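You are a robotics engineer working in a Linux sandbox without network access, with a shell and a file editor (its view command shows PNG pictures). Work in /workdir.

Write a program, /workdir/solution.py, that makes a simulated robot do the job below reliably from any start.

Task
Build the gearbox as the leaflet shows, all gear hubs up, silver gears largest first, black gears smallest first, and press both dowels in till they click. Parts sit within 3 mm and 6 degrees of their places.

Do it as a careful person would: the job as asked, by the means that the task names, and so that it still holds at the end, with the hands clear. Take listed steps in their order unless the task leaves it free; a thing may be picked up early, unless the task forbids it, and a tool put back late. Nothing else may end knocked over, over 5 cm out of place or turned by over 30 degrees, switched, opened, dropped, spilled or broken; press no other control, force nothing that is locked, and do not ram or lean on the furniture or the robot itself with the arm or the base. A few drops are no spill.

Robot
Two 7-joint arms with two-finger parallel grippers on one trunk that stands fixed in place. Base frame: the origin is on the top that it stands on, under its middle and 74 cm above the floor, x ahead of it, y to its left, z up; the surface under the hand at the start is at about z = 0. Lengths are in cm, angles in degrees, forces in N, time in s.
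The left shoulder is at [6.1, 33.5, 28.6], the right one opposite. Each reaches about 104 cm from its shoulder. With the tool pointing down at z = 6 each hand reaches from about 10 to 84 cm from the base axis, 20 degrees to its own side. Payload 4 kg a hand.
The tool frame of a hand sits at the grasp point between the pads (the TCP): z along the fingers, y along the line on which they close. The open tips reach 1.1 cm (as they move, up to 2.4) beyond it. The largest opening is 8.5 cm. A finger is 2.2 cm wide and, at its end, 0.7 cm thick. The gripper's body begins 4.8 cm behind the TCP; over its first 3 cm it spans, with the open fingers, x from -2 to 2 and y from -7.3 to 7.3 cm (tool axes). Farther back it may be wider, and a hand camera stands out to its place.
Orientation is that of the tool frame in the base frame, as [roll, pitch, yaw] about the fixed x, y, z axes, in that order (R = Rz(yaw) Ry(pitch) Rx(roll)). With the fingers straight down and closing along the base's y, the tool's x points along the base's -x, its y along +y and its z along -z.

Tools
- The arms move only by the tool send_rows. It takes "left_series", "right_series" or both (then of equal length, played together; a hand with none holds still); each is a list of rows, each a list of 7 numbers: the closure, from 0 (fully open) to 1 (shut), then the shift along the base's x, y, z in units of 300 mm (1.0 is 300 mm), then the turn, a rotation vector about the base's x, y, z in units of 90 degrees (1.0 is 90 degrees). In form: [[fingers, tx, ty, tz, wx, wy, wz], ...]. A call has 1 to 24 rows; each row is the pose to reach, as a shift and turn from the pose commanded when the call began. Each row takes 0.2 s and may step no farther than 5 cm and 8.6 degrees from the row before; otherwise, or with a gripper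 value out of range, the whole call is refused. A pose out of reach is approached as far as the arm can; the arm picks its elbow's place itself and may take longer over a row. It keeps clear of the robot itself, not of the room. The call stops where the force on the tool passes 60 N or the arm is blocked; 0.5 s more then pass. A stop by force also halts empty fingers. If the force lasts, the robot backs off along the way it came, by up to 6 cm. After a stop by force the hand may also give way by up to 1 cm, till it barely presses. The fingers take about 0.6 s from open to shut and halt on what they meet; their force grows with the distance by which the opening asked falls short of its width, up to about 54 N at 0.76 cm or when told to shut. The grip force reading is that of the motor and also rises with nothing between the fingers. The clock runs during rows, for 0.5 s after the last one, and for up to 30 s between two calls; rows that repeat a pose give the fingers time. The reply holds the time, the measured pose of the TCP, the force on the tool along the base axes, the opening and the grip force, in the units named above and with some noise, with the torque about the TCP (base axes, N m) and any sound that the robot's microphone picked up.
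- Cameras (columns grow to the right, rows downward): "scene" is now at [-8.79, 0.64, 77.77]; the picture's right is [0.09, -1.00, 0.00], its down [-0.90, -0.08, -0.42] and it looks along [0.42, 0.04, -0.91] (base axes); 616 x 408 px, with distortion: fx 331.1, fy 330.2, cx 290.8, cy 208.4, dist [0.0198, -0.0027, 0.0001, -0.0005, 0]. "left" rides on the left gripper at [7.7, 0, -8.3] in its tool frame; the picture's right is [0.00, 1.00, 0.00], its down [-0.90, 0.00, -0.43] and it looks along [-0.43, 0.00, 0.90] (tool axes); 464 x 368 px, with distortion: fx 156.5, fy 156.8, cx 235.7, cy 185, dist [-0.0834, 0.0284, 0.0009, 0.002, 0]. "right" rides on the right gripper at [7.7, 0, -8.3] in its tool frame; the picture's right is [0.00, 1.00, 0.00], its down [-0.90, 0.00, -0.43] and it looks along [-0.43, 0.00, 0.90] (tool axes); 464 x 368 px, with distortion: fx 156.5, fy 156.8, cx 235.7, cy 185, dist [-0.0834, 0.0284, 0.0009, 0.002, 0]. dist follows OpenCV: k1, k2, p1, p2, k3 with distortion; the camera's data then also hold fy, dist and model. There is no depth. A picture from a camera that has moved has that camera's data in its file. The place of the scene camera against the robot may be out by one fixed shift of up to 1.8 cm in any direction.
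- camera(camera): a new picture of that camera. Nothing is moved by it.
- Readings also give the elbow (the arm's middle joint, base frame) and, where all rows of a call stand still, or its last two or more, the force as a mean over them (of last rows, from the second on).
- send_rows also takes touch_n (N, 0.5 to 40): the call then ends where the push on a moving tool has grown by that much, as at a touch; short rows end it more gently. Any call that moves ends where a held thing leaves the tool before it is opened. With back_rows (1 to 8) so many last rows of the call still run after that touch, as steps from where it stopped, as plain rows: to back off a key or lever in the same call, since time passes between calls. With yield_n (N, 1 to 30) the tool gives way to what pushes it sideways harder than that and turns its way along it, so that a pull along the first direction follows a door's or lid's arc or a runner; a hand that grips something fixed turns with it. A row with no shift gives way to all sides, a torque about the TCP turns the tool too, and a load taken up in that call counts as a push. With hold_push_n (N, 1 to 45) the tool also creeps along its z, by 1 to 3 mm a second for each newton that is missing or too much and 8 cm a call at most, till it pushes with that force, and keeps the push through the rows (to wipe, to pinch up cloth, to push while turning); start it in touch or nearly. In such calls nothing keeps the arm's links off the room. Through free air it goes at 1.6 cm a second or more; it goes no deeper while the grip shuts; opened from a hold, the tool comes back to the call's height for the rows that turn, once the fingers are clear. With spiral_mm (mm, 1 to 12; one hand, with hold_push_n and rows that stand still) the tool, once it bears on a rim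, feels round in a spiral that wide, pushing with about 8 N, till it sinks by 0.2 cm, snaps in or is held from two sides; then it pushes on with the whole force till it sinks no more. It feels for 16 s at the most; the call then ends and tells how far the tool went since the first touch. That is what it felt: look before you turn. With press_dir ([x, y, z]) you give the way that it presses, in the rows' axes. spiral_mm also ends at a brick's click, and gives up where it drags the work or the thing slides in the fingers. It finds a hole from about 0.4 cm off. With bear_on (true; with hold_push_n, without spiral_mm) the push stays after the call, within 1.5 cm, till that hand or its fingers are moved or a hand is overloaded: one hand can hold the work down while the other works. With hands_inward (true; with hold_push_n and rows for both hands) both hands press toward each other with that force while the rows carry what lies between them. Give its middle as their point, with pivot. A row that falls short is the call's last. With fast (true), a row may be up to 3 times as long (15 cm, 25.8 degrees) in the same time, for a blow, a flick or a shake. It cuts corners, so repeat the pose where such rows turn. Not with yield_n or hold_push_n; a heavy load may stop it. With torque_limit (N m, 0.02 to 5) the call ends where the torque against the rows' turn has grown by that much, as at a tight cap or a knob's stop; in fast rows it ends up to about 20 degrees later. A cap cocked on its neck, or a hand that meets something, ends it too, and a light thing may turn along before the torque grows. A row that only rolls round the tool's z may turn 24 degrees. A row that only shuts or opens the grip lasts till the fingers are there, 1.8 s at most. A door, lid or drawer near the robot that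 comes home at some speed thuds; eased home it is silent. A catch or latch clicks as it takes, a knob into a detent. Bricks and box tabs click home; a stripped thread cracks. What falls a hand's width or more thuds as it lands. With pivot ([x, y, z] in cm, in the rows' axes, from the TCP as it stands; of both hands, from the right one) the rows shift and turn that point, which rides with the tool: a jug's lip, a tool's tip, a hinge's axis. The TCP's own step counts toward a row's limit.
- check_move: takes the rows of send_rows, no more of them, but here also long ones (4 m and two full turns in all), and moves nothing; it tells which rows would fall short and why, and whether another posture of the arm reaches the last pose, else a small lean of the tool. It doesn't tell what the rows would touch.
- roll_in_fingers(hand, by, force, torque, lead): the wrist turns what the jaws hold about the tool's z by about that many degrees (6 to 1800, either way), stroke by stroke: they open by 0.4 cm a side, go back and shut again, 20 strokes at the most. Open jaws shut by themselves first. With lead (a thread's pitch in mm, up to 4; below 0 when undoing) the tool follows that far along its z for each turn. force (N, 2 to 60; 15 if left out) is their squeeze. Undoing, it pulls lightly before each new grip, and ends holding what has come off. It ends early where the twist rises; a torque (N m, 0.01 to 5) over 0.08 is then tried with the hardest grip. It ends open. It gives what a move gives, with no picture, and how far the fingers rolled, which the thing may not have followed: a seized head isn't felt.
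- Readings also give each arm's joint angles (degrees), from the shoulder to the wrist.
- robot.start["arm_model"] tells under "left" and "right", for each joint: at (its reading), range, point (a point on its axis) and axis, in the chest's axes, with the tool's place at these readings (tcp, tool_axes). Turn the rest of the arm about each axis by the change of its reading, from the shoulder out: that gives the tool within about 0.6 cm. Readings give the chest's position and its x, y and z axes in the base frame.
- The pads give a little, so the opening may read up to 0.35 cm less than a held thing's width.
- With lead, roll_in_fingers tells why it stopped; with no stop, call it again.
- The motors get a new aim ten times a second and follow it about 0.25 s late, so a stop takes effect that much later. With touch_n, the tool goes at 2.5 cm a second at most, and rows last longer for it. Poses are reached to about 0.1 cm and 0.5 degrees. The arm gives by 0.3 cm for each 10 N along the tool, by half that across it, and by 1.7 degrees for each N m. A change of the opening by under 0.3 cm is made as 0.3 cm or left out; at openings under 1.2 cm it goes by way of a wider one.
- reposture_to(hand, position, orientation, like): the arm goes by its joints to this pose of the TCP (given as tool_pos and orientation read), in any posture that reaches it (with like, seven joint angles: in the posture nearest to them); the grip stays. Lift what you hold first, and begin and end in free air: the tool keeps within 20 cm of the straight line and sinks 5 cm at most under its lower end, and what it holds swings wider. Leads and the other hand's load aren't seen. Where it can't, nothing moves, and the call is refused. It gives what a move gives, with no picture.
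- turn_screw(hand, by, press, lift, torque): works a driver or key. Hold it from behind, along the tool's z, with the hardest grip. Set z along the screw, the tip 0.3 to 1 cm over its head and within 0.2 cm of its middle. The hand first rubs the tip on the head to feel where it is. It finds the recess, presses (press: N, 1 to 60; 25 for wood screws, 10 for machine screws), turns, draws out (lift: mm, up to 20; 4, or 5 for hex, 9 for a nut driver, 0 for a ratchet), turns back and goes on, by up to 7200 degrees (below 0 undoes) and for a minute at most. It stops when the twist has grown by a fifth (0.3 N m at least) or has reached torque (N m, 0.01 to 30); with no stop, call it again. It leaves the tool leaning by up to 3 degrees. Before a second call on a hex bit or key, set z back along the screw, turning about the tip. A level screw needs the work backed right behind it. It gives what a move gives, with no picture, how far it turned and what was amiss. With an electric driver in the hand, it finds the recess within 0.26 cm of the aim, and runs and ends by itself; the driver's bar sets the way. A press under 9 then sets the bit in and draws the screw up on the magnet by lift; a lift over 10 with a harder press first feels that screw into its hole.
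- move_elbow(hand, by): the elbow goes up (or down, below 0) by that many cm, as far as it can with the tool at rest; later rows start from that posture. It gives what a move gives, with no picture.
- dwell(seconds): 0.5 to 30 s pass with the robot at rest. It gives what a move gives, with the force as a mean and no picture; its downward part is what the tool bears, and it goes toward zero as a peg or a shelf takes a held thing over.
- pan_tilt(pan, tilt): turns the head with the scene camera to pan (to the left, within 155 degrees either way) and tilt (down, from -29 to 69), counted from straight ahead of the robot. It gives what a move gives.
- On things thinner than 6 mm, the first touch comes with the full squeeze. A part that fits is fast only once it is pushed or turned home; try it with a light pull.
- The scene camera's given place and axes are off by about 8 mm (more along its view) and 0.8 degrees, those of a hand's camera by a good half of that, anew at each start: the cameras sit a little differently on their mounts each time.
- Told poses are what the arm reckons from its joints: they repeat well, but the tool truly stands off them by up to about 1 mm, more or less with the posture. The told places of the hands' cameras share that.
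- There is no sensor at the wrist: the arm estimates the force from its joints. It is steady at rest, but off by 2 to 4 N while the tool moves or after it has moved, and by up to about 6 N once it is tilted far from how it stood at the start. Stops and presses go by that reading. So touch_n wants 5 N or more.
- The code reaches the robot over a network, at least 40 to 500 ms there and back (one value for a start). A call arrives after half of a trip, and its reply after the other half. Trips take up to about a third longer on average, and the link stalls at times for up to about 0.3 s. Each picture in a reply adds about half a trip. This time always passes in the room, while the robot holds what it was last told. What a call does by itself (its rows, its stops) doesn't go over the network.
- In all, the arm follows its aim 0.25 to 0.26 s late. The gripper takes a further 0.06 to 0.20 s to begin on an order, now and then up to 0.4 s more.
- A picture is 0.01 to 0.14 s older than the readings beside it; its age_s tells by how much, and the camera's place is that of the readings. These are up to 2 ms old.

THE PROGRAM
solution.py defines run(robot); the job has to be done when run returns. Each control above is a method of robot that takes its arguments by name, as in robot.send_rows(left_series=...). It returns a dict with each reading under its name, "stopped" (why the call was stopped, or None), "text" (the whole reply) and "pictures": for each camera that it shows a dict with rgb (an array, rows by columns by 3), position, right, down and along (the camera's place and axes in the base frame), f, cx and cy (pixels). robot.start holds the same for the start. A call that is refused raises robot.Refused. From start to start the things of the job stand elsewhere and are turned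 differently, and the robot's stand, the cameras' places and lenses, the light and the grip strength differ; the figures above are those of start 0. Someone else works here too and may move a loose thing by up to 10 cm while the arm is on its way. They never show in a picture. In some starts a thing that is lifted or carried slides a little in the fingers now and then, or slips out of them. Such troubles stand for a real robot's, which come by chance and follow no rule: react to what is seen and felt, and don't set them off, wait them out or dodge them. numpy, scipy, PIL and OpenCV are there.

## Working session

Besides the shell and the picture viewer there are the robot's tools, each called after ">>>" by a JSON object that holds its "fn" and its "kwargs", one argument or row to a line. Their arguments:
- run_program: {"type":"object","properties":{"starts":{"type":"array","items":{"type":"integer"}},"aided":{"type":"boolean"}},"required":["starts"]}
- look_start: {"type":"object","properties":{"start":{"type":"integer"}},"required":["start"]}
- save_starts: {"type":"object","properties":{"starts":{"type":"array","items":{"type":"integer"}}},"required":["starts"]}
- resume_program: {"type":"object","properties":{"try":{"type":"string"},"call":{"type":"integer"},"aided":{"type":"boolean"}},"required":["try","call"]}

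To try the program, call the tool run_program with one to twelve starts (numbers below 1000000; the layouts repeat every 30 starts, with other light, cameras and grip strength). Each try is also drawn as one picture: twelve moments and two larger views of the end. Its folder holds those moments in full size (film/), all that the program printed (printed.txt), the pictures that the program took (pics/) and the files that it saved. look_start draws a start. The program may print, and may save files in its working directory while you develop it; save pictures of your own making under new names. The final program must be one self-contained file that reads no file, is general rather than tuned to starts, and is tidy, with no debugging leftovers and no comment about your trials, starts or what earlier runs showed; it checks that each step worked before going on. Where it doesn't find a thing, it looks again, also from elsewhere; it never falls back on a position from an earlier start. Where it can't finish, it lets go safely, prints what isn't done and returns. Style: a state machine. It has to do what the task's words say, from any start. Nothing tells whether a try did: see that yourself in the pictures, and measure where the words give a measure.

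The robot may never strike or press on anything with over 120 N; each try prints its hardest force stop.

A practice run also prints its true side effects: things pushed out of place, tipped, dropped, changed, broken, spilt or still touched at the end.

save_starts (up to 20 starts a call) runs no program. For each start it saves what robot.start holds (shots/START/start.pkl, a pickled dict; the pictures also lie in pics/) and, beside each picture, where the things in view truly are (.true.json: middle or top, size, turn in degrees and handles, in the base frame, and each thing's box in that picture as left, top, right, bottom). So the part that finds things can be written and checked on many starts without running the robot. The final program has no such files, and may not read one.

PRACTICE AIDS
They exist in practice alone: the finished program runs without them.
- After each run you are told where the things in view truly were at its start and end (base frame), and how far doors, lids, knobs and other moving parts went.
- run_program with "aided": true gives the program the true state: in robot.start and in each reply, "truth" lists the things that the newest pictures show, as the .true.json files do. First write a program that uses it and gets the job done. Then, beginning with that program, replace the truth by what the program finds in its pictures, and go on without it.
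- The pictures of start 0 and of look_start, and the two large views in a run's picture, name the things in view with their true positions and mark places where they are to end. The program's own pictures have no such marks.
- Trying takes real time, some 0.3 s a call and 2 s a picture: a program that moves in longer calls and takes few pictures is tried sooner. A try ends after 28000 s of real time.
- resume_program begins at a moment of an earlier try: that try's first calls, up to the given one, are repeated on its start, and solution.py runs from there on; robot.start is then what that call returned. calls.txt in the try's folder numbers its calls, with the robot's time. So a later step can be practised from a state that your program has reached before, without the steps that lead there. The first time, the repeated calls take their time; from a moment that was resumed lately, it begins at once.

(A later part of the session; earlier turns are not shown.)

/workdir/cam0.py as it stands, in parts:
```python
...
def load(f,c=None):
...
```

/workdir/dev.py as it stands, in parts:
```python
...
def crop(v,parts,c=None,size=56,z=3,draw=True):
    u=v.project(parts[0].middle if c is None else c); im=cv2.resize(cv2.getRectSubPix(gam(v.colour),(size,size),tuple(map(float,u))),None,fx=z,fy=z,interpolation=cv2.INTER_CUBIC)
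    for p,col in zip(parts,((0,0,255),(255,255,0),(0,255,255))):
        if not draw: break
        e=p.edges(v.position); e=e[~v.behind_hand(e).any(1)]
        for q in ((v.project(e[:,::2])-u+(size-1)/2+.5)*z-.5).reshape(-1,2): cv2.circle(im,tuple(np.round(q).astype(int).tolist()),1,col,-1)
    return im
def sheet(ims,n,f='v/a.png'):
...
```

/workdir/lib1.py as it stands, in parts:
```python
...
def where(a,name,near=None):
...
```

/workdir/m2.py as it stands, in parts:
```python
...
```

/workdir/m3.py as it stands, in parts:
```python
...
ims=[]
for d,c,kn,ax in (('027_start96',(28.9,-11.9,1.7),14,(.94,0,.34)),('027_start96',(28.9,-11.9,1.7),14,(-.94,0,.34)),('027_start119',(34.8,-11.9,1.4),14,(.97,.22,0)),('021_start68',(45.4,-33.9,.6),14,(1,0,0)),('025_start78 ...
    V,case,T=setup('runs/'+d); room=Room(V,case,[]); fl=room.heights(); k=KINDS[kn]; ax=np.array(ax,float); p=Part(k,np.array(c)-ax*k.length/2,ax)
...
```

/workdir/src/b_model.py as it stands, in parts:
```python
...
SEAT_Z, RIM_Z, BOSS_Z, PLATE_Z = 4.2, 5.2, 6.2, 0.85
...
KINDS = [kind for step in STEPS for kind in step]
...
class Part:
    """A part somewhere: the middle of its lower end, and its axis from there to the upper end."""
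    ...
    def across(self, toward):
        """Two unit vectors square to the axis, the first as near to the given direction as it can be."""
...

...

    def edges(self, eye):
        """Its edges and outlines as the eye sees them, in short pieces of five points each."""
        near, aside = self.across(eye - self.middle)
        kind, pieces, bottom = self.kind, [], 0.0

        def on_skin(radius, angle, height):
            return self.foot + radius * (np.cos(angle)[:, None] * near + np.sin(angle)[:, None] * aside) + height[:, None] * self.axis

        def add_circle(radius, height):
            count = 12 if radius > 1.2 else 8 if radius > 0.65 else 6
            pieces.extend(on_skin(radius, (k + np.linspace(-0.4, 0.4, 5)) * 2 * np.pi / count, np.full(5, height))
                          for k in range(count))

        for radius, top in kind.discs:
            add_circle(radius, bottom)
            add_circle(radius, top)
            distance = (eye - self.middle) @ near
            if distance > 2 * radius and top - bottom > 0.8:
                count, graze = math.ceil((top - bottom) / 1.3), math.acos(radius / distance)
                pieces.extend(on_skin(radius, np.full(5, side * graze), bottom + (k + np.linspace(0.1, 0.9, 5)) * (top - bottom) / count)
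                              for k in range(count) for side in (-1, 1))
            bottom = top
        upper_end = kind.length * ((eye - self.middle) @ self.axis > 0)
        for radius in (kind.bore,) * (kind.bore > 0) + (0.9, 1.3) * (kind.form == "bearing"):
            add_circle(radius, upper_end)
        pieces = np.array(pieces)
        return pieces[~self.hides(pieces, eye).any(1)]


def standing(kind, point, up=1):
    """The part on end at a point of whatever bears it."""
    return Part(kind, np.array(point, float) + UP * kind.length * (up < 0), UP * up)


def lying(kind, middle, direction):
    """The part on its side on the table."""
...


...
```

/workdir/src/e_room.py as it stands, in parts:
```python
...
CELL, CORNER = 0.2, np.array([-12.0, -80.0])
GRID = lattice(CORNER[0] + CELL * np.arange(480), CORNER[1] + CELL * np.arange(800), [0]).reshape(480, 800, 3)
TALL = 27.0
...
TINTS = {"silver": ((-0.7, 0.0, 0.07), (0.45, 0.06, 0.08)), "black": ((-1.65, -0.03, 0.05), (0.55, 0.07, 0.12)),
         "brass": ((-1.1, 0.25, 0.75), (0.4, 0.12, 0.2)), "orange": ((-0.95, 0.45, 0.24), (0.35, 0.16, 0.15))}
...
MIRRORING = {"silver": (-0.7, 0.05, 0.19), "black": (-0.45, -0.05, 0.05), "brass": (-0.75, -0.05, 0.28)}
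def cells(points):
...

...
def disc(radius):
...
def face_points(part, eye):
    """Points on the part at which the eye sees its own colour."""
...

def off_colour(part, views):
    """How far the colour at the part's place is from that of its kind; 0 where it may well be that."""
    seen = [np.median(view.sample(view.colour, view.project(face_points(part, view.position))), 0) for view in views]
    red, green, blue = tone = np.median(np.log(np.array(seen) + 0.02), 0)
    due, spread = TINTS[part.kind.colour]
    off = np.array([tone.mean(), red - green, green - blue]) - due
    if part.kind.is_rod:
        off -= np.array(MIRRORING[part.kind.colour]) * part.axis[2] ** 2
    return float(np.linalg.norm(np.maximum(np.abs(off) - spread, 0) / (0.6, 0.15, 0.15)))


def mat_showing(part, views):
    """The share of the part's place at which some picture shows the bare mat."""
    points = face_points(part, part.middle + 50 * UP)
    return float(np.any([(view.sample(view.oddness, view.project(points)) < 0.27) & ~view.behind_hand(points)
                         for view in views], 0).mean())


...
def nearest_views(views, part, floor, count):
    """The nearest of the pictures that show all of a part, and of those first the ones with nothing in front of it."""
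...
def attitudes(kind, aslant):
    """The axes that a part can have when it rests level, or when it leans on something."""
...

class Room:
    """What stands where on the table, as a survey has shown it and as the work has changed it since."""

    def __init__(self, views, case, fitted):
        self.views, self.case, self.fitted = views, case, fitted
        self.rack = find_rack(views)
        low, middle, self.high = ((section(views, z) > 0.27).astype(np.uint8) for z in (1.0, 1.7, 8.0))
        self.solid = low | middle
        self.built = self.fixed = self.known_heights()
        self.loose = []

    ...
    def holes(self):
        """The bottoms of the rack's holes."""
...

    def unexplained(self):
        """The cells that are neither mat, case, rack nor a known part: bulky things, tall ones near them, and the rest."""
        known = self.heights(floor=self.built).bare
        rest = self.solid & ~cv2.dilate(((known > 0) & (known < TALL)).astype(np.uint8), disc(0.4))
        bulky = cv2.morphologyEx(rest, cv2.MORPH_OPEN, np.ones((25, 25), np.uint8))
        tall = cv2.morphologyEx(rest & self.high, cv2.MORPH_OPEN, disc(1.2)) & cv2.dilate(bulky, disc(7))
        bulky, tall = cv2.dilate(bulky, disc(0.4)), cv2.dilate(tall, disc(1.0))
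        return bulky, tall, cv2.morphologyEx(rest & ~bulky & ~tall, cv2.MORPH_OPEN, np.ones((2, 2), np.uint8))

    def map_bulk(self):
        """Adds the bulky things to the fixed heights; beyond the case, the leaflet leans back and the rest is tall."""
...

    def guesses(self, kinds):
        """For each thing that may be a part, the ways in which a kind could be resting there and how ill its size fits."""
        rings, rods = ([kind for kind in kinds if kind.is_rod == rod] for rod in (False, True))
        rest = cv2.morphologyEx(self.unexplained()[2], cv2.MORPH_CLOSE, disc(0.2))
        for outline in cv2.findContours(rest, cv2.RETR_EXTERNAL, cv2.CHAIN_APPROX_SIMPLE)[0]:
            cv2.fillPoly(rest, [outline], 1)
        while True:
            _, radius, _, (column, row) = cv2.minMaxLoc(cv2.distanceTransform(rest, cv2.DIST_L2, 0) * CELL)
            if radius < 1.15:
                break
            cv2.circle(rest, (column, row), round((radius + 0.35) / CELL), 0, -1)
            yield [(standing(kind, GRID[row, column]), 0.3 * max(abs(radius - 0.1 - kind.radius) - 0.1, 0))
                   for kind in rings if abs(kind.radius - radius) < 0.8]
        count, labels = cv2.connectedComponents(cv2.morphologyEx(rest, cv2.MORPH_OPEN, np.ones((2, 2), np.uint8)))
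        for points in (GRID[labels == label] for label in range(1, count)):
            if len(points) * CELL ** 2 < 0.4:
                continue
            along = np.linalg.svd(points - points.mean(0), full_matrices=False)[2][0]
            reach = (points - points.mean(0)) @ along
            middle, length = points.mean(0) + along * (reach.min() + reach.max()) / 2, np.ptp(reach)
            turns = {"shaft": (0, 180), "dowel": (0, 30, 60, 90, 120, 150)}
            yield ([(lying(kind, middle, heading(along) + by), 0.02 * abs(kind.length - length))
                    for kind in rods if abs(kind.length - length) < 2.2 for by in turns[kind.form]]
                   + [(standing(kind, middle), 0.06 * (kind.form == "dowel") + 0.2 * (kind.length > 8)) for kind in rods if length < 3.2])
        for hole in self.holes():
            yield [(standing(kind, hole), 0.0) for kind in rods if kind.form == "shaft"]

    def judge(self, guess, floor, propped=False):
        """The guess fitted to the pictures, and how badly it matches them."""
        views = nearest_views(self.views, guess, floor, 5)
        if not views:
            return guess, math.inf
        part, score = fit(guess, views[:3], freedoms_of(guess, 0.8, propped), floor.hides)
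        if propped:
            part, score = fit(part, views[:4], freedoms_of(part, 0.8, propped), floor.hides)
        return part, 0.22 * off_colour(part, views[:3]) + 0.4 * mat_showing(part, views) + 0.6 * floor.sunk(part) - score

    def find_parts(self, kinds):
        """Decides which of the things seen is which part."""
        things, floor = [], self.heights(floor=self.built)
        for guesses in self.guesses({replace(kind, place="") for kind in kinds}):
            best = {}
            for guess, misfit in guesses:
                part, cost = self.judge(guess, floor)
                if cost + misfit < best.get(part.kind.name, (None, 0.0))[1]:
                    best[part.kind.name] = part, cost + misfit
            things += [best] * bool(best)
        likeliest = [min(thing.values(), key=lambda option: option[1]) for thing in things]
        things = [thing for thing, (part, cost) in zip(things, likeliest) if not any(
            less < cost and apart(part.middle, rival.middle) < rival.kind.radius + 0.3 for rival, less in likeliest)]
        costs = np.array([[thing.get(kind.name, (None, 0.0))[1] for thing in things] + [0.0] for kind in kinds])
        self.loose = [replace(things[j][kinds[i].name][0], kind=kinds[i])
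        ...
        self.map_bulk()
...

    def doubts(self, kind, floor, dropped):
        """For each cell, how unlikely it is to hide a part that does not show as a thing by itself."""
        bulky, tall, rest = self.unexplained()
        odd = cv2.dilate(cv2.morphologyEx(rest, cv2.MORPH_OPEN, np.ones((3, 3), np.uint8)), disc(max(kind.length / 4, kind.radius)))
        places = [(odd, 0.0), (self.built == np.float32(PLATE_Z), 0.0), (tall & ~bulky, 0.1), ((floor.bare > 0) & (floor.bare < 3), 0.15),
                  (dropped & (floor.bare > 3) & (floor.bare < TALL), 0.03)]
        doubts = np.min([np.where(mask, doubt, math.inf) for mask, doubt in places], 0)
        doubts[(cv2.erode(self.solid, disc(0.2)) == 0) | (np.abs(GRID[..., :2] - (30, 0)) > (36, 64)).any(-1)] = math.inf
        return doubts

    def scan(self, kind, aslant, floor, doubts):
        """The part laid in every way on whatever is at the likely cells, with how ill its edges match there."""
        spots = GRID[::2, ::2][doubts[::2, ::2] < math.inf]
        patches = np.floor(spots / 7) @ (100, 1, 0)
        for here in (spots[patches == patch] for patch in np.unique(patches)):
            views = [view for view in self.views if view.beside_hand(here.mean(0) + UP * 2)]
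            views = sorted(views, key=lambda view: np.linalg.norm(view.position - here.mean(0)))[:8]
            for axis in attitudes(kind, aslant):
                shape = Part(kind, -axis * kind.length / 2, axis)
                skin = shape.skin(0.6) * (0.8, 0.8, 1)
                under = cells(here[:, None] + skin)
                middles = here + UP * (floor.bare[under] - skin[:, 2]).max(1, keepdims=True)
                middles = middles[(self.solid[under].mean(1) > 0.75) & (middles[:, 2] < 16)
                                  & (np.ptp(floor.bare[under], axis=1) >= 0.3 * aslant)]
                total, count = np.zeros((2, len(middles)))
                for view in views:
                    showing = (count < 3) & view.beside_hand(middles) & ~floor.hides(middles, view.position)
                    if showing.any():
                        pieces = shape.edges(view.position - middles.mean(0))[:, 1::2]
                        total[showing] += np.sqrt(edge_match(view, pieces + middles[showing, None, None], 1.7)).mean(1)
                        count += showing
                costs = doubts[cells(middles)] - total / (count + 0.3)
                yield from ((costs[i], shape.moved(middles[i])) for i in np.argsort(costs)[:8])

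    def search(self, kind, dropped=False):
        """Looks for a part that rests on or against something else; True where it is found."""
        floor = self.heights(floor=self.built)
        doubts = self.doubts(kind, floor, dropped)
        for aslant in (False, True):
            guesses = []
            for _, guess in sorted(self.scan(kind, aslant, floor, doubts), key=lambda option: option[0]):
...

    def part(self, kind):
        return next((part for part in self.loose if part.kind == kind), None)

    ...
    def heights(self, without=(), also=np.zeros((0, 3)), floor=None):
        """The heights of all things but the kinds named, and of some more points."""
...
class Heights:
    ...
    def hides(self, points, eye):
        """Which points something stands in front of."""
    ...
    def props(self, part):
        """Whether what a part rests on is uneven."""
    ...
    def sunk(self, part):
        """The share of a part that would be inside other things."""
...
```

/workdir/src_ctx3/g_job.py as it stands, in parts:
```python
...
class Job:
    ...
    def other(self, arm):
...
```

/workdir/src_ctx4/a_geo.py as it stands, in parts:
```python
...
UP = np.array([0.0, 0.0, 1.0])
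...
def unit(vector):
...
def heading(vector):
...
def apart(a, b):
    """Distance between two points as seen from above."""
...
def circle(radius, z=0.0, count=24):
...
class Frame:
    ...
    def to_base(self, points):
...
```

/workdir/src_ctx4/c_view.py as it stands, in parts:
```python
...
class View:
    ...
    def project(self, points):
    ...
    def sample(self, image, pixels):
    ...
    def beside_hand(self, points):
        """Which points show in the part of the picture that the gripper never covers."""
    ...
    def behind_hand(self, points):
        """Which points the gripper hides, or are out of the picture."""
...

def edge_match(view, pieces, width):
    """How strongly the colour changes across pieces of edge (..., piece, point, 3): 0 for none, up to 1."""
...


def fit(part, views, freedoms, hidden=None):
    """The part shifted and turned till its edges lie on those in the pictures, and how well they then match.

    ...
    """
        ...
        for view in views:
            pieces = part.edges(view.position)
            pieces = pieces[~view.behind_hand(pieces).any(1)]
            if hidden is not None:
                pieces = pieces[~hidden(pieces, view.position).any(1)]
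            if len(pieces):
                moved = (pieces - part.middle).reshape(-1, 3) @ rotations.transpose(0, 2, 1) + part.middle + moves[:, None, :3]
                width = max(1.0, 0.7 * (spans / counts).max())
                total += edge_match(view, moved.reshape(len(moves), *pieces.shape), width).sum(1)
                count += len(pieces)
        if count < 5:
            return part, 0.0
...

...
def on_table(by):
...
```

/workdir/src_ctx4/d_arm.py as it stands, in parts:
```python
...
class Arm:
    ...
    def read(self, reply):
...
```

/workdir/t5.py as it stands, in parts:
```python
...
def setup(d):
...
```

```bash
cd /workdir; python - <<'E'
s=open('src/b_model.py').read()
a=s.index('    def edges(self, eye):'); b=s.index('def standing(')
s=s[:a]+'''    def pattern(self, eye):
        """How the eye sees it, as short lines of five points each: its edges, and lines across its plain sides."""
        near, aside = self.across(eye - self.middle)
        kind, edges, plain, bottom = self.kind, [], [], 0.0
        distance, spread = (eye - self.middle) @ near, np.linspace(-0.4, 0.4, 5)

        def on_skin(radius, angle, height):
            angle, height = (np.broadcast_to(value, 5)[:, None] for value in (angle, height))
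            return self.foot + radius * (np.cos(angle) * near + np.sin(angle) * aside) + height * self.axis

        def ring(radius, height):
            count = 12 if radius > 1.2 else 8 if radius > 0.65 else 6
            return [on_skin(radius, (k + spread) * 2 * np.pi / count, height) for k in range(count)]

        for radius, top in kind.discs:
            edges += ring(radius, bottom) + ring(radius, top)
            if distance > 2 * radius and top - bottom > 0.8:
                count, graze = math.ceil((top - bottom) / 1.3), math.acos(radius / distance)
                edges += [on_skin(radius, side * graze, bottom + (k + 0.5 + spread) * (top - bottom) / count)
                          for k in range(count) for side in (-1, 1)]
            if radius < 1 and distance > 0.7 * np.linalg.norm(eye - self.middle):
                plain += [on_skin(radius, 1.5 * spread, height) for height in np.arange(bottom + 0.5, top - 0.45, 0.35)]
            bottom = top
        upper_end = kind.length * ((eye - self.middle) @ self.axis > 0)
        for radius in (kind.bore,) * (kind.bore > 0) + (0.9, 1.3) * (kind.form == "bearing"):
            edges += ring(radius, upper_end)
        lines, is_edge = np.array(edges + plain), np.arange(len(edges + plain)) < len(edges)
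        showing = ~self.hides(lines, eye).any(1)
        return lines[showing], is_edge[showing]


'''+s[b:]
open('src/b_model.py','w').write(s)
s=open('src/c_view.py').read()
a=s.index('def edge_match('); b=s.index('def fit(')
s=s[:a]+'''def pattern_match(view, lines, is_edge, width):
    """How well a pattern (..., line, point, 3) lies on the picture: the colour changes across edges, and only there."""
    pixels = view.project(lines)
    along = unit(np.gradient(pixels, axis=-2))
    step = width * np.stack([along[..., 1], -along[..., 0]], -1)
    change = (view.sample(view.features, pixels + step) - view.sample(view.features, pixels - step)).mean(-2)
    strength = np.linalg.norm(change, axis=-1)
    strength /= strength + 0.25
    clutter = np.maximum(strength[..., ~is_edge] - 0.12, 0).sum(-1) / max((~is_edge).sum(), 4)
    return strength[..., is_edge].mean(-1) - 1.2 * clutter


'''+s[b:]
s=s.replace('''            pieces = part.edges(view.position)
            pieces = pieces[~view.behind_hand(pieces).any(1)]
            if hidden is not None:
                pieces = pieces[~hidden(pieces, view.position).any(1)]
            if len(pieces):
                moved = (pieces - part.middle).reshape(-1, 3) @ rotations.transpose(0, 2, 1) + part.middle + moves[:, None, :3]
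                width = max(1.0, 0.7 * (spans / counts).max())
                total += edge_match(view, moved.reshape(len(moves), *pieces.shape), width).sum(1)
                count += len(pieces)
''','''            lines, is_edge = part.pattern(view.position)
            showing = ~(view.behind_hand(lines) | (hidden is not None and hidden(lines, view.position))).any(1)
            lines, is_edge = lines[showing], is_edge[showing]
            if is_edge.any():
                moved = (lines - part.middle).reshape(-1, 3) @ rotations.transpose(0, 2, 1) + part.middle + moves[:, None, :3]
                width = max(1.0, 0.7 * (spans / counts).max())
                total += is_edge.sum() * pattern_match(view, moved.reshape(len(moves), *lines.shape), is_edge, width)
                count += is_edge.sum()
''')
open('src/c_view.py','w').write(s)
s=open('src/e_room.py').read()
s=s.replace('''                        pieces = shape.edges(view.position - middles.mean(0))[:, 1::2]
                        total[showing] += np.sqrt(edge_match(view, pieces + middles[showing, None, None], 1.7)).mean(1)
''','''                        lines, is_edge = shape.pattern(view.position - middles.mean(0))
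                        total[showing] += pattern_match(view, lines[:, 1::2] + middles[showing, None, None], is_edge, 1.5)
''')
# rings first, then rods
a=s.index('    def guesses(self, kinds):'); b=s.index('    def judge(self')
s=s[:a]+'''    def ring_guesses(self, kinds):
        """For each round thing on the mat, the ways in which a kind could be lying there and how ill its size fits."""
        bulky, _, rest = self.unexplained()
        rest = cv2.morphologyEx(rest & ~bulky, cv2.MORPH_CLOSE, disc(0.2))
        for outline in cv2.findContours(rest, cv2.RETR_EXTERNAL, cv2.CHAIN_APPROX_SIMPLE)[0]:
            cv2.fillPoly(rest, [outline], 1)
        while True:
            _, radius, _, (column, row) = cv2.minMaxLoc(cv2.distanceTransform(rest, cv2.DIST_L2, 0) * CELL)
            if radius < 1.15:
                return
            cv2.circle(rest, (column, row), round((radius + 0.35) / CELL), 0, -1)
            yield [(standing(kind, GRID[row, column], up), 0.3 * max(abs(radius - 0.1 - kind.radius) - 0.1, 0))
                   for kind in kinds if abs(kind.radius - radius) < 0.8 for up in (1, -1)[:1 if kind.is_even else 2]]

    def rod_guesses(self, kinds):
        """The same for the other small things on the mat, and for the rack's holes."""
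        bulky, tall, rest = self.unexplained()
        count, labels = cv2.connectedComponents(cv2.morphologyEx(rest & ~bulky & ~tall, cv2.MORPH_CLOSE, disc(0.2)))
        for points in (GRID[labels == label] for label in range(1, count)):
            if len(points) * CELL ** 2 < 0.4:
                continue
            along = np.linalg.svd(points - points.mean(0), full_matrices=False)[2][0]
            reach = (points - points.mean(0)) @ along
            middle, length = points.mean(0) + along * (reach.min() + reach.max()) / 2, np.ptp(reach)
            turns = {"shaft": (0, 180), "dowel": (0, 30, 60, 90, 120, 150)}
            yield ([(lying(kind, middle, heading(along) + by), 0.02 * abs(kind.length - length))
                    for kind in kinds if abs(kind.length - length) < 2.2 for by in turns[kind.form]]
                   + [(standing(kind, middle), 0.06 * (kind.form == "dowel") + 0.2 * (kind.length > 8)) for kind in kinds if length < 3.2])
        for hole in self.holes():
            yield [(standing(kind, hole), 0.0) for kind in kinds if kind.form == "shaft"]

'''+s[b:]
a=s.index('    def find_parts(self'); b=s.index('    def doubts(self')
s=s[:a]+'''    def assign(self, kinds, guessing):
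        """Decides which of the things seen is which part."""
        things, floor = [], self.heights(floor=self.built)
        for guesses in guessing({replace(kind, place="") for kind in kinds}):
            best = {}
            for guess, misfit in guesses:
                part, cost = self.judge(guess, floor)
                if cost + misfit < best.get(part.kind.name, (None, 0.0))[1]:
                    best[part.kind.name] = part, cost + misfit
            things += [best] * bool(best)
        likeliest = [min(thing.values(), key=lambda option: option[1]) for thing in things]
        things = [thing for thing, (part, cost) in zip(things, likeliest) if not any(
            less < cost and apart(part.middle, rival.middle) < rival.kind.radius + 0.3 for rival, less in likeliest)]
        costs = np.array([[thing.get(kind.name, (None, 0.0))[1] for thing in things] + [0.0] for kind in kinds])
        self.log = getattr(self, 'log', []) + [(k.name, *v) for t in things for k in kinds for n, v in t.items() if n == k.name]
        self.loose += [replace(things[j][kinds[i].name][0], kind=kinds[i])
                       for i, j in zip(*linear_sum_assignment(costs)) if costs[i, j] < -0.2]

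    def find_parts(self, kinds):
        for rods, guessing in ((False, self.ring_guesses), (True, self.rod_guesses)):
            if group := [kind for kind in kinds if kind.is_rod == rods]:
                self.assign(group, guessing)
        self.map_bulk()

'''+s[b:]
s=s.replace('''        bulky, tall = cv2.dilate(bulky, disc(0.4)), cv2.dilate(tall, disc(1.0))
        return bulky, tall, cv2.morphologyEx(rest & ~bulky & ~tall, cv2.MORPH_OPEN, np.ones((2, 2), np.uint8))
''','''        return cv2.dilate(bulky, disc(0.4)), cv2.dilate(tall, disc(1.0)), cv2.morphologyEx(rest, cv2.MORPH_OPEN, np.ones((2, 2), np.uint8))
''').replace("bulky things, tall ones near them, and the rest","of bulky things, of tall ones near them, and all")
s=s.replace('''cv2.morphologyEx(rest, cv2.MORPH_OPEN, np.ones((3, 3), np.uint8)), disc(max(kind.length / 4, kind.radius)))''','''cv2.morphologyEx(rest & ~bulky & ~tall, cv2.MORPH_OPEN, np.ones((2, 2), np.uint8)), disc(max(kind.length / 3, kind.radius)))''')
open('src/e_room.py','w').write(s)
s=open('dev.py').read()
s=s.replace("e=p.edges(v.position); e=","e,ie=p.pattern(v.position); e=e[ie]; e=")
open('dev.py','w').write(s)
E
python m2.py runs/027_start{96,113,118} runs/025_start{75,78} runs/021_start70 > m2a.txt 2>&1 & python m2.py runs/027_start{119,115} runs/021_start{67,68} runs/025_start86 > m2b.txt 2>&1; wait; cat m2a.txt m2b.txt
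```

```text
_start96 20s ['MISS hollow dowel [28.9, -11.9, 1.7]']
    hollow dowel True 76s -0.35 [27.91 -4.35  4.96] [0.06 0.93 0.35] 
start113 21s ['MISS hollow dowel [29.8, -6.2, 1.4]']
    hollow dowel False 92s -0.25 [24.58 17.67  5.52] [ 0.18 -0.63  0.76] 
start118 19s ['MISS hollow dowel [33.0, -22.2, 1.4]']
    hollow dowel True 88s -0.33 [ 28.18 -20.71   2.2 ] [0.46 0.8  0.39] 
_start75 19s ['MISS hollow dowel [24.0, -28.0, 1.6]']
    hollow dowel True 28s -0.39 [27.85 -9.45  5.12] [-0.01  1.    0.06] 
_start78 24s []
_start70 22s []
start119 20s ['MISS hollow dowel [34.8, -11.9, 1.4]']
    hollow dowel True 80s -0.35 [29.63 12.63  5.62] [ 0.19 -0.63  0.75] 
start115 22s ['MISS hollow dowel [12.6, -20.5, 1.6]']
    hollow dowel True 80s -0.41 [ 12.69 -20.52   2.01] [ 0.73 -0.52  0.44] TRUE 0.42 | -0.26 [27.95 -8.36  4.47] [0.34 0.76 0.56] 
_start67 21s ['MISS short kick spindle [28.5, -21.0, 4.6]']
    short kick spindle True 92s -0.46 [ 28.51 -20.98   4.43] [-0.    0.01  1.  ] TRUE 0.17 | -0.39 [ 28.55 -20.85   5.29] [0.05 0.08 1.  ] 
_start68 25s []
_start86 18s ['MISS short kick spindle [37.8, -9.8, 4.6]']
    short kick spindle True 80s -0.43 [37.81 -9.63  4.6 ] [0. 0. 1.] TRUE 0.17 | 0.05 [37.65 -7.88  7.02] [0.01 0.02 1.  ] 
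```

```bash
cd /workdir; cat > m5.py <<'E'
from t5 import *
import pickle
k=KINDS[14]
for d,c,ax in (('027_start96',(28.87,-11.88,1.75),(.98,.14,-.2)),('027_start113',(29.81,-6.16,1.42),(.99,.13,0)),('027_start118',(33,-22.2,1.42),(.95,.3,0)),('027_start119',(34.83,-11.85,1.42),(.97,.22,0)),('025_start75',(24,-28,1.6),(.31,.95,0)),('027_start115',(12.6,-20.5,1.6),(.7,-.7,0))):
    V,case,T=setup('runs/'+d); room=Room(V,case,[]); f=f'/tmp/{d}.pkl'
    if not os.path.exists(f): room.find_parts(KINDS); pickle.dump([(KINDS.index(p.kind),p.foot,p.axis) for p in room.loose],open(f,'wb'))
    room.loose=[Part(KINDS[i],a,b) for i,a,b in pickle.load(open(f,'rb'))]
    fl=room.heights(floor=room.built); ax=unit(np.array(ax,float)); p=Part(k,np.array(c)-ax*1.2,ax); q,cost=room.judge(p,fl); W=nearest_views(V,q,fl,4)
    D=room.doubts(k,fl,False); S=sorted(room.scan(k,False,fl,D),key=lambda o:o[0])
    r=[(i,round(s,2),g.middle,g.axis) for i,(s,g) in enumerate(S) if apart(g.middle,c)<.6 and abs(g.axis@ax)>.9][:1]
    def parts(v):
        l,e=q.pattern(v.position); return '%.2f/%.2f'%(pattern_match(v,l[e],e[e],1),pattern_match(v,l,e,1))
    print(d[-8:],'%.2f'%cost,q.middle,q.axis,[parts(v) for v in W],'sunk %.2f'%fl.sunk(q),'doubt',D[cells(q.middle)],r,'| top',[(round(s,2),g.middle) for s,g in S[:1]])
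E
python m5.py
```

```text
_start96 -0.42 [ 28.84 -11.89   1.75] [ 0.97  0.14 -0.2 ] ['0.44/0.38', '0.43/0.38', '0.51/0.49', '0.37/0.19'] sunk 0.00 doubt 0.0 [(130, np.float64(-0.3), array([ 29.2, -11.6,   5.2]), array([0.97, 0.25, 0.  ]))] | top [(np.float64(-0.4), array([27.2 , -4.  ,  2.05]))]
start113 -0.41 [29.84 -6.13  1.42] [0.99 0.11 0.  ] ['0.49/0.46', '0.47/0.36', '0.43/0.43', '0.50/0.40'] sunk 0.02 doubt 0.0 [(505, np.float64(-0.24), array([29.6 , -6.4 ,  1.39]), array([0.97, 0.25, 0.  ]))] | top [(np.float64(-0.51), array([30.  , -5.2 ,  2.05]))]
start118 -0.41 [ 33.   -22.28   1.42] [ 1.   -0.06  0.  ] ['0.49/0.49', '0.29/0.23', '0.48/0.39', '0.37/0.22'] sunk 0.00 doubt 0.0 [(68, np.float64(-0.33), array([ 32.8 , -22.4 ,   1.39]), array([1., 0., 0.]))] | top [(np.float64(-0.44), array([27.6 , -2.8 ,  2.05]))]
start119 -0.45 [ 34.83 -11.82   1.42] [1.   0.08 0.  ] ['0.46/0.45', '0.42/0.37', '0.44/0.41', '0.47/0.37'] sunk 0.00 doubt 0.0 [(822, np.float64(-0.23), array([ 34.8 , -12.  ,   1.39]), array([0.97, 0.25, 0.  ]))] | top [(np.float64(-0.4), array([27.2 , -4.4 ,  2.05]))]
_start75 -0.14 [ 24.59 -27.03   1.6 ] [0.43 0.9  0.  ] ['0.60/0.37', '0.41/0.41', '0.43/0.43', '0.43/-0.02'] sunk 0.00 doubt 0.15 [(5175, np.float64(0.14), array([ 24.4 , -28.4 ,   1.54]), array([0.06, 1.  , 0.  ]))] | top [(np.float64(-0.49), array([29.2 , 10.8 ,  1.53]))]
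start115 -0.32 [ 12.79 -20.34   1.6 ] [ 0.63 -0.78  0.  ] ['0.46/0.42', '0.35/0.34', '0.34/0.21', '0.45/0.37'] sunk 0.00 doubt 0.0 [(221, np.float64(-0.29), array([ 12.8 , -20.4 ,   1.54]), array([-0.64,  0.77,  0.  ]))] | top [(np.float64(-0.45), array([27.6 ,  7.2 ,  2.05]))]
```

```bash
cd /workdir; cat > m6.py <<'E'
from t5 import *
import pickle
ims=[]; rows=[[],[],[]]
for d,c in (('027_start96',(28.87,-11.88,1.75)),('027_start113',(29.81,-6.16,1.42)),('027_start118',(33,-22.2,1.42)),('027_start119',(34.83,-11.85,1.42)),('025_start86',(37.8,-9.8,1)),('025_start75',(24,-28,1.6)),('027_start115',(12.6,-20.5,1.6))):
    V,case,T=setup('runs/'+d); room=Room(V,case,[]); fl=room.heights()
    P=case.to_base([(x,y,PLATE_Z) for x,y in [(-6.3,y) for y in(-7,-4,3,6,10,13)]+[(6.3,y) for y in(-7,-4,5,11,14)]+[(x,19) for x in(-4,-2,2,4)]+[(4,-9),(3,-8.3)]])
    g=[]
    for v in V:
        ok=v.beside_hand(P)&~fl.hides(P+UP*.1,v.position)
        if ok.sum()>2: g.append(np.median(v.sample(v.colour,v.project(P[ok])).mean(-1)))
    print(d,np.sort(g)[[0,len(g)//4,len(g)//2,-len(g)//4,-1]])
    i,j=cells(np.array(c)); s=np.s_[i-30:i+30,j-30:j+30]; pts=GRID[s]
    for r,z in enumerate((1.45,1.9)):
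        G=np.array([np.where(v.beside_hand(pts+UP*z),np.where(v.sample(v.oddness,v.project(pts+UP*z))<.27,0,v.sample(v.colour,v.project(pts+UP*z)).mean(-1)),9) for v in V if np.linalg.norm(v.position-c)<48]).min(0)
        im=cv2.applyColorMap(np.clip(G/.4*255,0,255).astype(np.uint8),cv2.COLORMAP_TURBO); e=cv2.morphologyEx((room.built[s]>1).astype(np.uint8),cv2.MORPH_GRADIENT,np.ones((2,2)))>0; im[e]=255
        rows[r].append(cv2.resize(im[::-1,::-1],(180,180),interpolation=cv2.INTER_NEAREST))
sheet(rows[0]+rows[1],7)
E
python m6.py
```

```text
027_start96 [0.1  0.14 0.17 0.21 0.29]
027_start113 [0.07 0.14 0.16 0.19 0.31]
027_start118 [0.07 0.13 0.18 0.19 0.26]
027_start119 [0.1  0.13 0.14 0.2  0.3 ]
025_start86 [0.09 0.12 0.14 0.2  0.39]
025_start75 [0.09 0.12 0.15 0.21 0.32]
027_start115 [0.09 0.13 0.15 0.19 0.34]
```

View /workdir/v/a.png

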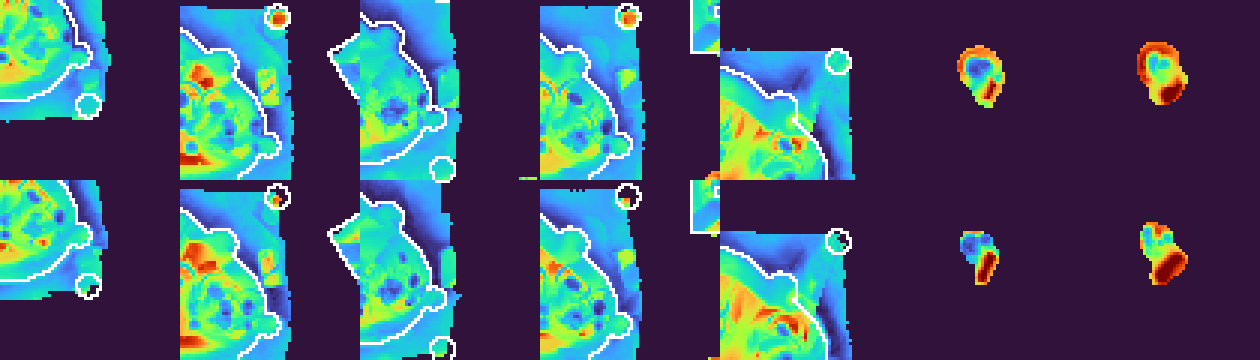

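```bash
cd /workdir; python - <<'E'
s=open('src/b_model.py').read()
s=s.replace('''            if radius < 1 and distance > 0.7 * np.linalg.norm(eye - self.middle):
                plain += [on_skin(radius, 1.5 * spread, height) for height in np.arange(bottom + 0.5, top - 0.45, 0.35)]
''','''            if radius < 1 and abs(self.axis[2]) < 0.7 and distance > 0.7 * np.linalg.norm(eye - self.middle):
                plain += [on_skin(radius, math.atan2(aside[2], near[2]) / 2 + spread, height)
                          for height in np.arange(bottom + 0.5, top - 0.45, 0.35)]
''').replace("its edges, and lines across its plain sides","its edges, and lines across a lying rod's plain back")
open('src/b_model.py','w').write(s)
s=open('src/e_room.py').read()
a=s.index('def off_colour('); b=s.index('def mat_showing(')
s=s[:a]+'''def tone(part, view, shifts=np.zeros(3)):
    """The logarithm of the colour that a picture shows at the part's place, or at each of some shifted places."""
    points = face_points(part, view.position - shifts.reshape(-1, 3).mean(0)) + shifts[..., None, :]
    return np.log(np.median(view.sample(view.colour, view.project(points)), -2) + 0.02)


def off_tone(part, tones):
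    """How far tones are from that of the part's kind; 0 where they may well be that."""
    due, spread = TINTS[part.kind.colour]
    off = tones @ np.array([(1 / 3, 1, 0), (1 / 3, -1, 1), (1 / 3, 0, -1)]) - due
    if part.kind.is_rod:
        off -= np.array(MIRRORING[part.kind.colour]) * part.axis[2] ** 2
    return np.linalg.norm(np.maximum(np.abs(off) - spread, 0) / (0.6, 0.15, 0.15), axis=-1)


def off_colour(part, views):
    return float(off_tone(part, np.median([tone(part, view) for view in views], 0)))


'''+s[b:]
s=s.replace("for z in (1.0, 1.7, 8.0))","for z in (1.0, 1.9, 8.0))")
a=s.index('    def doubts(self'); b=s.index('    def part(self, kind):')
s=s[:a]+'''    def doubts(self, kind, floor, dropped):
        """For each cell, how unlikely it is to hide a part that does not show as a thing by itself."""
        bulky, tall, rest = self.unexplained(margin=0.2)
        odd = cv2.morphologyEx(rest & ~bulky & ~tall, cv2.MORPH_OPEN, np.ones((3, 3), np.uint8))
        places = [(cv2.dilate(odd, disc(max(kind.length / 3, kind.radius))), 0.0), (self.built == np.float32(PLATE_Z), 0.0),
                  (tall & ~bulky, 0.1), ((floor.bare > 0) & (floor.bare < 3), 0.15), (dropped & (floor.bare > 3), 0.03)]
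        doubts = np.min([np.where(mask, doubt, math.inf) for mask, doubt in places], 0)
        doubts[(cv2.erode(self.solid, disc(0.2)) == 0) | (np.abs(GRID[..., :2] - (30, 0)) > (36, 64)).any(-1)] = math.inf
        return doubts

    def scan(self, kind, aslant, floor, doubts, highest):
        """The part laid in every way on whatever is at the likely cells, with how ill it matches the pictures there."""
        every = 1 if kind.form == "dowel" and not aslant else 2
        spots = GRID[::every, ::every][doubts[::every, ::every] < math.inf]
        patches = np.floor(spots / 7) @ (100, 1, 0)
        for here in (spots[patches == patch] for patch in np.unique(patches)):
            views = [view for view in self.views if view.beside_hand(here.mean(0) + UP * 2)]
            views = sorted(views, key=lambda view: np.linalg.norm(view.position - here.mean(0)))[:10]
            for axis in attitudes(kind, aslant):
                shape = Part(kind, -axis * kind.length / 2, axis)
                skin = shape.skin(0.6) * (0.8, 0.8, 1)
                under = cells(here[:, None] + skin)
                middles = here + UP * (floor.bare[under] - skin[:, 2]).max(1, keepdims=True)
                middles = middles[(self.solid[under].mean(1) > 0.6) & (middles[:, 2] + skin[:, 2].min() < highest)
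                                  & (np.ptp(floor.bare[under], axis=1) >= 0.3 * aslant)]
                total, count = np.zeros((2, len(middles)))
                for view in views:
                    showing = (count < 3) & view.beside_hand(middles) & ~floor.hides(middles - UP * 0.3, view.position)
                    if showing.any():
                        lines, is_edge = shape.pattern(view.position - middles[showing].mean(0))
                        total[showing] += (pattern_match(view, lines[:, 1::2] + middles[showing, None, None], is_edge, 0.5 + every / 2)
                                           - 0.22 * off_tone(shape, tone(shape, view, middles[showing])))
                        count += showing
                costs = doubts[cells(middles)] + oddity(shape) - total / (count + 0.3)
                yield from ((costs[i], shape.moved(middles[i])) for i in np.argsort(costs)[:8])

    def search(self, kind, dropped=False):
        """Looks for a part that rests on or against something else; True where it is found."""
        floor = self.heights(floor=self.built)
        doubts = self.doubts(kind, floor, dropped)
        for aslant in (False, True):
            guesses = []
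            for _, guess in sorted(self.scan(kind, aslant, floor, doubts, 15 if dropped else 3), key=lambda option: option[0]):
                if len(guesses) < 20 and all(np.linalg.norm(guess.middle - other.middle) > 0.6 for other in guesses):
                    guesses.append(guess)
            judged = [self.judge(guess, floor, aslant or floor.props(guess)) for guess in guesses]
            judged = [(cost + doubts[cells(guess.middle)] + oddity(guess), part) for guess, (part, cost) in zip(guesses, judged)]
            self.debug = sorted(judged, key=lambda option: option[0])
            cost, part = min(judged, key=lambda option: option[0], default=(0, None))
            if cost < -0.25:
                self.loose.append(part)
                self.map_bulk()
                return True
        return False

'''+s[b:]
s=s.replace("def unexplained(self):","def unexplained(self, margin=0.4):").replace("(known < TALL)).astype(np.uint8), disc(0.4))","(known < TALL)).astype(np.uint8), disc(margin))")
s=s.replace('''class Room:''','''def oddity(part):
    """A cost for an attitude in which a part is seldom found."""
    return 0.15 * (part.kind.form == "dowel" or part.kind.length > 8) * part.axis[2] ** 2


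class Room:''')
open('src/e_room.py','w').write(s)
E
cat > m2.py <<'E'
from t5 import *
for d in sys.argv[1:]:
    V,case,T=setup(d); t0=time.time(); room=Room(V,case,[]); f='/tmp/%s.pkl'%d[5:]
    if not os.path.exists(f): room.find_parts(KINDS); pickle.dump([(KINDS.index(p.kind),p.foot,p.axis) for p in room.loose],open(f,'wb'))
    room.loose=[Part(KINDS[i],a,b) for i,a,b in pickle.load(open(f,'rb'))]
    for k in KINDS:
        if not room.part(k):
            t0=time.time(); ok=room.search(k); tr=[t['centre'] for t in T if t['name']==k.name]; out=[]; nf=0
            for n,(c,p) in enumerate(room.debug):
                e=min(np.linalg.norm(p.middle-x) for x in tr)
                if e>.6: nf+=1
                if n<1 or (e>.6 and nf==1) or (e<.6 and n==nf): out.append('%d: %.2f %s %s %s'%(n,c,p.middle,p.axis,'TRUE %.2f'%e if e<.6 else ''))
            print(d[-8:],k.name,ok,'%.0fs'%(time.time()-t0),' | '.join(out),flush=True)
E
python m2.py runs/027_start{96,113,118} runs/025_start75  > m2a.txt 2>&1 & python m2.py runs/027_start{119,115} runs/025_start86 > m2b.txt 2>&1; wait; cat m2a.txt m2b.txt
```

```text
_start96 hollow dowel True 31s 0: -0.43 [ 28.96 -11.91   1.78] [ 0.96 -0.23 -0.14] TRUE 0.10 | 4: -0.13 [28.59 15.96  0.75] [-0.67  0.02  0.74] 
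start113 hollow dowel True 27s 0: -0.44 [29.8  -6.22  1.39] [-0.99 -0.13  0.  ] TRUE 0.02 | 2: -0.17 [28.39 -6.39  0.59] [0.57 0.09 0.82] 
start118 hollow dowel True 22s 0: -0.46 [ 57.9  -56.09   0.54] [-0.8  0.6  0. ]  | 1: -0.44 [ 33.   -22.25   1.39] [ 1.   -0.06  0.  ] TRUE 0.05
_start75 hollow dowel True 19s 0: -0.51 [33.58 10.37  1.39] [0.97 0.23 0.  ] 
start119 hollow dowel True 27s 0: -0.47 [ 34.83 -11.83   1.39] [1.   0.07 0.  ] TRUE 0.08 | 2: -0.14 [29.35 15.78  1.26] [-0.96  0.25  0.09] 
start115 hollow dowel True 30s 0: -0.32 [ 12.78 -20.41   1.54] [-0.66  0.75 -0.07] TRUE 0.21 | 1: -0.23 [27.19 -4.81  1.39] [0.04 1.   0.  ] 
_start86 short kick spindle True 65s 0: -0.43 [37.82 -9.64  4.6 ] [0. 0. 1.] TRUE 0.16 | 3: 0.04 [ 38.86 -10.39   1.41] [-0.13  0.99  0.09] 
```

```bash
cd /workdir; cat > m3.py <<'E'
from t5 import *
ims=[]
for d,c,kn,ax in (('027_start118',(57.9,-56.09,.54),14,(-.8,.6,0)),('025_start75',(33.58,10.37,1.39),14,(.97,.23,0)),('025_start75',(24,-28,1.6),14,(.31,.95,0))):
    V,case,T=setup('runs/'+d); room=Room(V,case,[]); room.loose=[Part(KINDS[i],a,b) for i,a,b in pickle.load(open(f'/tmp/{d}.pkl','rb'))]; fl=room.heights(); k=KINDS[kn]; ax=np.array(ax,float); p=Part(k,np.array(c)-ax*k.length/2,ax)
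    W=nearest_views(V,p,fl,5); q,cost=room.judge(p,fl,fl.props(p)); print(d,'%.2f'%cost,q.middle,q.axis,'col %.2f mat %.2f'%(off_colour(q,W[:3]),mat_showing(q,W)),fl.props(p),[round(fit(q,[v],on_table(.05),fl.hides)[1],2) for v in W],room.doubts(k,fl,False)[cells(q.middle)])
    ims+=[crop(v,[q],np.array(c),40,4) for v in W]+[crop(v,[],np.array(c),80,2) for v in W[:3]]
sheet(ims,8)
E
python m3.py
```

```text
027_start118 0.28 [ 57.9  -56.13   0.54] [-0.79  0.62  0.  ] col 0.82 mat 1.00 False [0.04, 0.56] inf
025_start75 0.30 [33.58 10.37  1.39] [0.97 0.23 0.  ] col 1.05 mat 0.00 True [0.0, 0.0, 0.0, 0.0, 0.0] 0.0
025_start75 0.06 [ 24.51 -27.06   1.48] [ 0.69  0.71 -0.14] col 1.34 mat 0.00 True [0.46, 0.21, 0.16, 0.14, 0.12] 0.15
```

View /workdir/v/a.png

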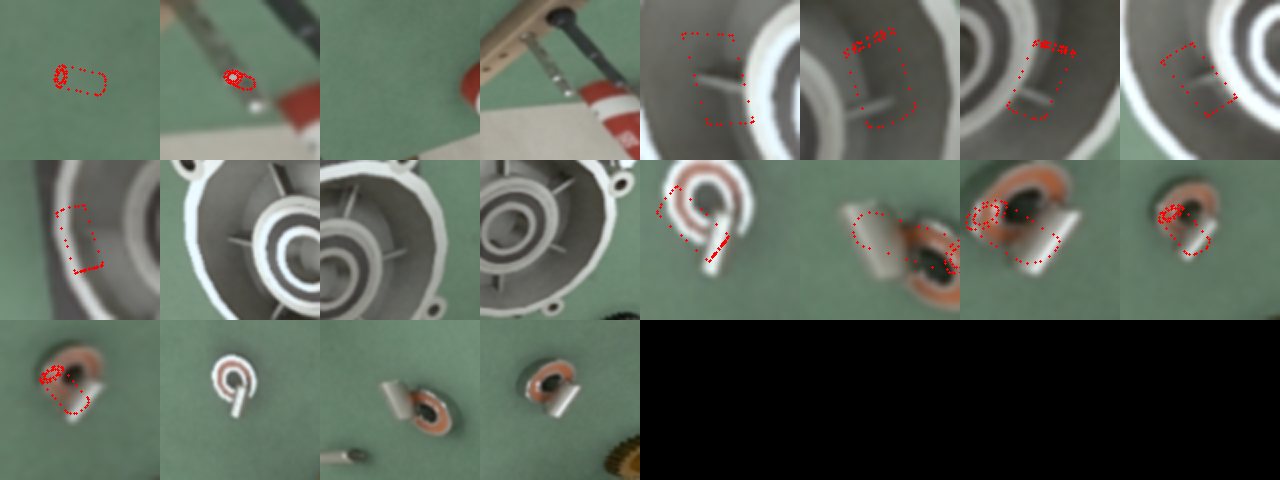

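```bash
cd /workdir; python - <<'E'
s=open('src/e_room.py').read()
s=s.replace('''        return part, 0.22 * off_colour(part, views[:3])''','''        views = nearest_views(self.views, part, floor, 5) or views
        score *= min(sum(not floor.hides(part.middle, view.position) for view in views) / 2.3, 1)
        return part, 0.22 * off_colour(part, views[:3])''')
s=s.replace("cv2.morphologyEx(rest & ~bulky & ~tall, cv2.MORPH_OPEN, np.ones((3, 3), np.uint8))","cv2.morphologyEx(rest & ~bulky & ~tall, cv2.MORPH_OPEN, np.ones((2, 2), np.uint8))")
open('src/e_room.py','w').write(s)
E
cat > m7.py <<'E'
from t5 import *
ims=[]
for d,c in (('025_start75',(24,-28,1.6)),('027_start115',(12.6,-20.5,1.6))):
    V,case,T=setup('runs/'+d); room=Room(V,case,[]); room.loose=[Part(KINDS[i],a,b) for i,a,b in pickle.load(open(f'/tmp/{d}.pkl','rb'))]; fl=room.heights(floor=room.built); k=KINDS[14]
    print([(p.kind.name,p.middle) for p in room.loose if apart(p.middle,c)<3],[(t['name'],t['centre'],t['yaw']) for t in T if apart(t['centre'],c)<3])
    for h in range(0,180,15):
        p=lying(k,c,h).moved(UP); q,cost=room.judge(p,fl,True); print('%.2f'%cost,q.middle,q.axis,end=' | ') if cost<-.2 else 0
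    print(); print(room.doubts(k,fl,False)[cells(np.array(c))])
E
python m7.py; python m2.py runs/027_start118 & python m2.py runs/025_start75; wait
```

```text
[('sealed bearing', array([ 25.19, -27.67,   0.5 ]))] [('sealed bearing', [25.2, -27.6, 0.5], 132.0), ('hollow dowel', [24.0, -28.0, 1.6], 66.0)]
-0.38 [ 23.98 -28.16   1.5 ] [ 0.9  -0.44  0.04] | -0.38 [ 23.98 -28.15   1.5 ] [ 0.89 -0.45  0.04] | -0.34 [ 23.94 -28.36   1.04] [0.7  0.2  0.68] | -0.27 [ 23.24 -28.53   0.98] [0.11 0.75 0.65] | -0.38 [ 23.98 -28.15   1.49] [-0.9   0.44 -0.03] | -0.38 [ 23.98 -28.15   1.48] [-0.9   0.44 -0.02] | -0.38 [ 23.98 -28.16   1.48] [-0.9   0.43 -0.03] | -0.38 [ 23.97 -28.16   1.48] [-0.9   0.44 -0.02] | 
0.0
[('sealed bearing', array([ 13.88, -19.89,   0.5 ]))] [('sealed bearing', [13.9, -19.9, 0.5], 35.0), ('hollow dowel', [12.6, -20.5, 1.6], -135.0)]
-0.40 [ 12.7  -20.52   1.97] [ 0.73 -0.46  0.51] | -0.40 [ 12.67 -20.54   1.96] [ 0.72 -0.48  0.51] | -0.23 [ 12.16 -20.45   0.98] [0.06 0.44 0.9 ] | -0.28 [ 12.6  -20.35   2.1 ] [-0.55  0.77  0.34] | -0.32 [ 12.86 -20.4    1.59] [-0.65  0.76 -0.1 ] | -0.32 [ 12.79 -20.41   1.55] [-0.66  0.74 -0.09] | -0.35 [ 12.77 -20.41   1.53] [-0.63  0.78 -0.05] | -0.39 [ 12.66 -20.51   1.95] [-0.73  0.47 -0.49] | -0.31 [ 12.55 -20.58   1.53] [-0.62  0.2  -0.76] | 
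0.0
_start75 hollow dowel True 20s 0: -0.38 [ 23.97 -28.16   1.5 ] [-0.89  0.45 -0.03] TRUE 0.19 | 1: -0.23 [37.88 10.56  1.8 ] [-0.92 -0.23  0.31] 
start118 hollow dowel True 25s 0: -0.44 [ 33.   -22.25   1.39] [ 1.   -0.06  0.  ] TRUE 0.05 | 2: -0.24 [58.44 17.36  3.36] [0.1  0.98 0.17] 
```

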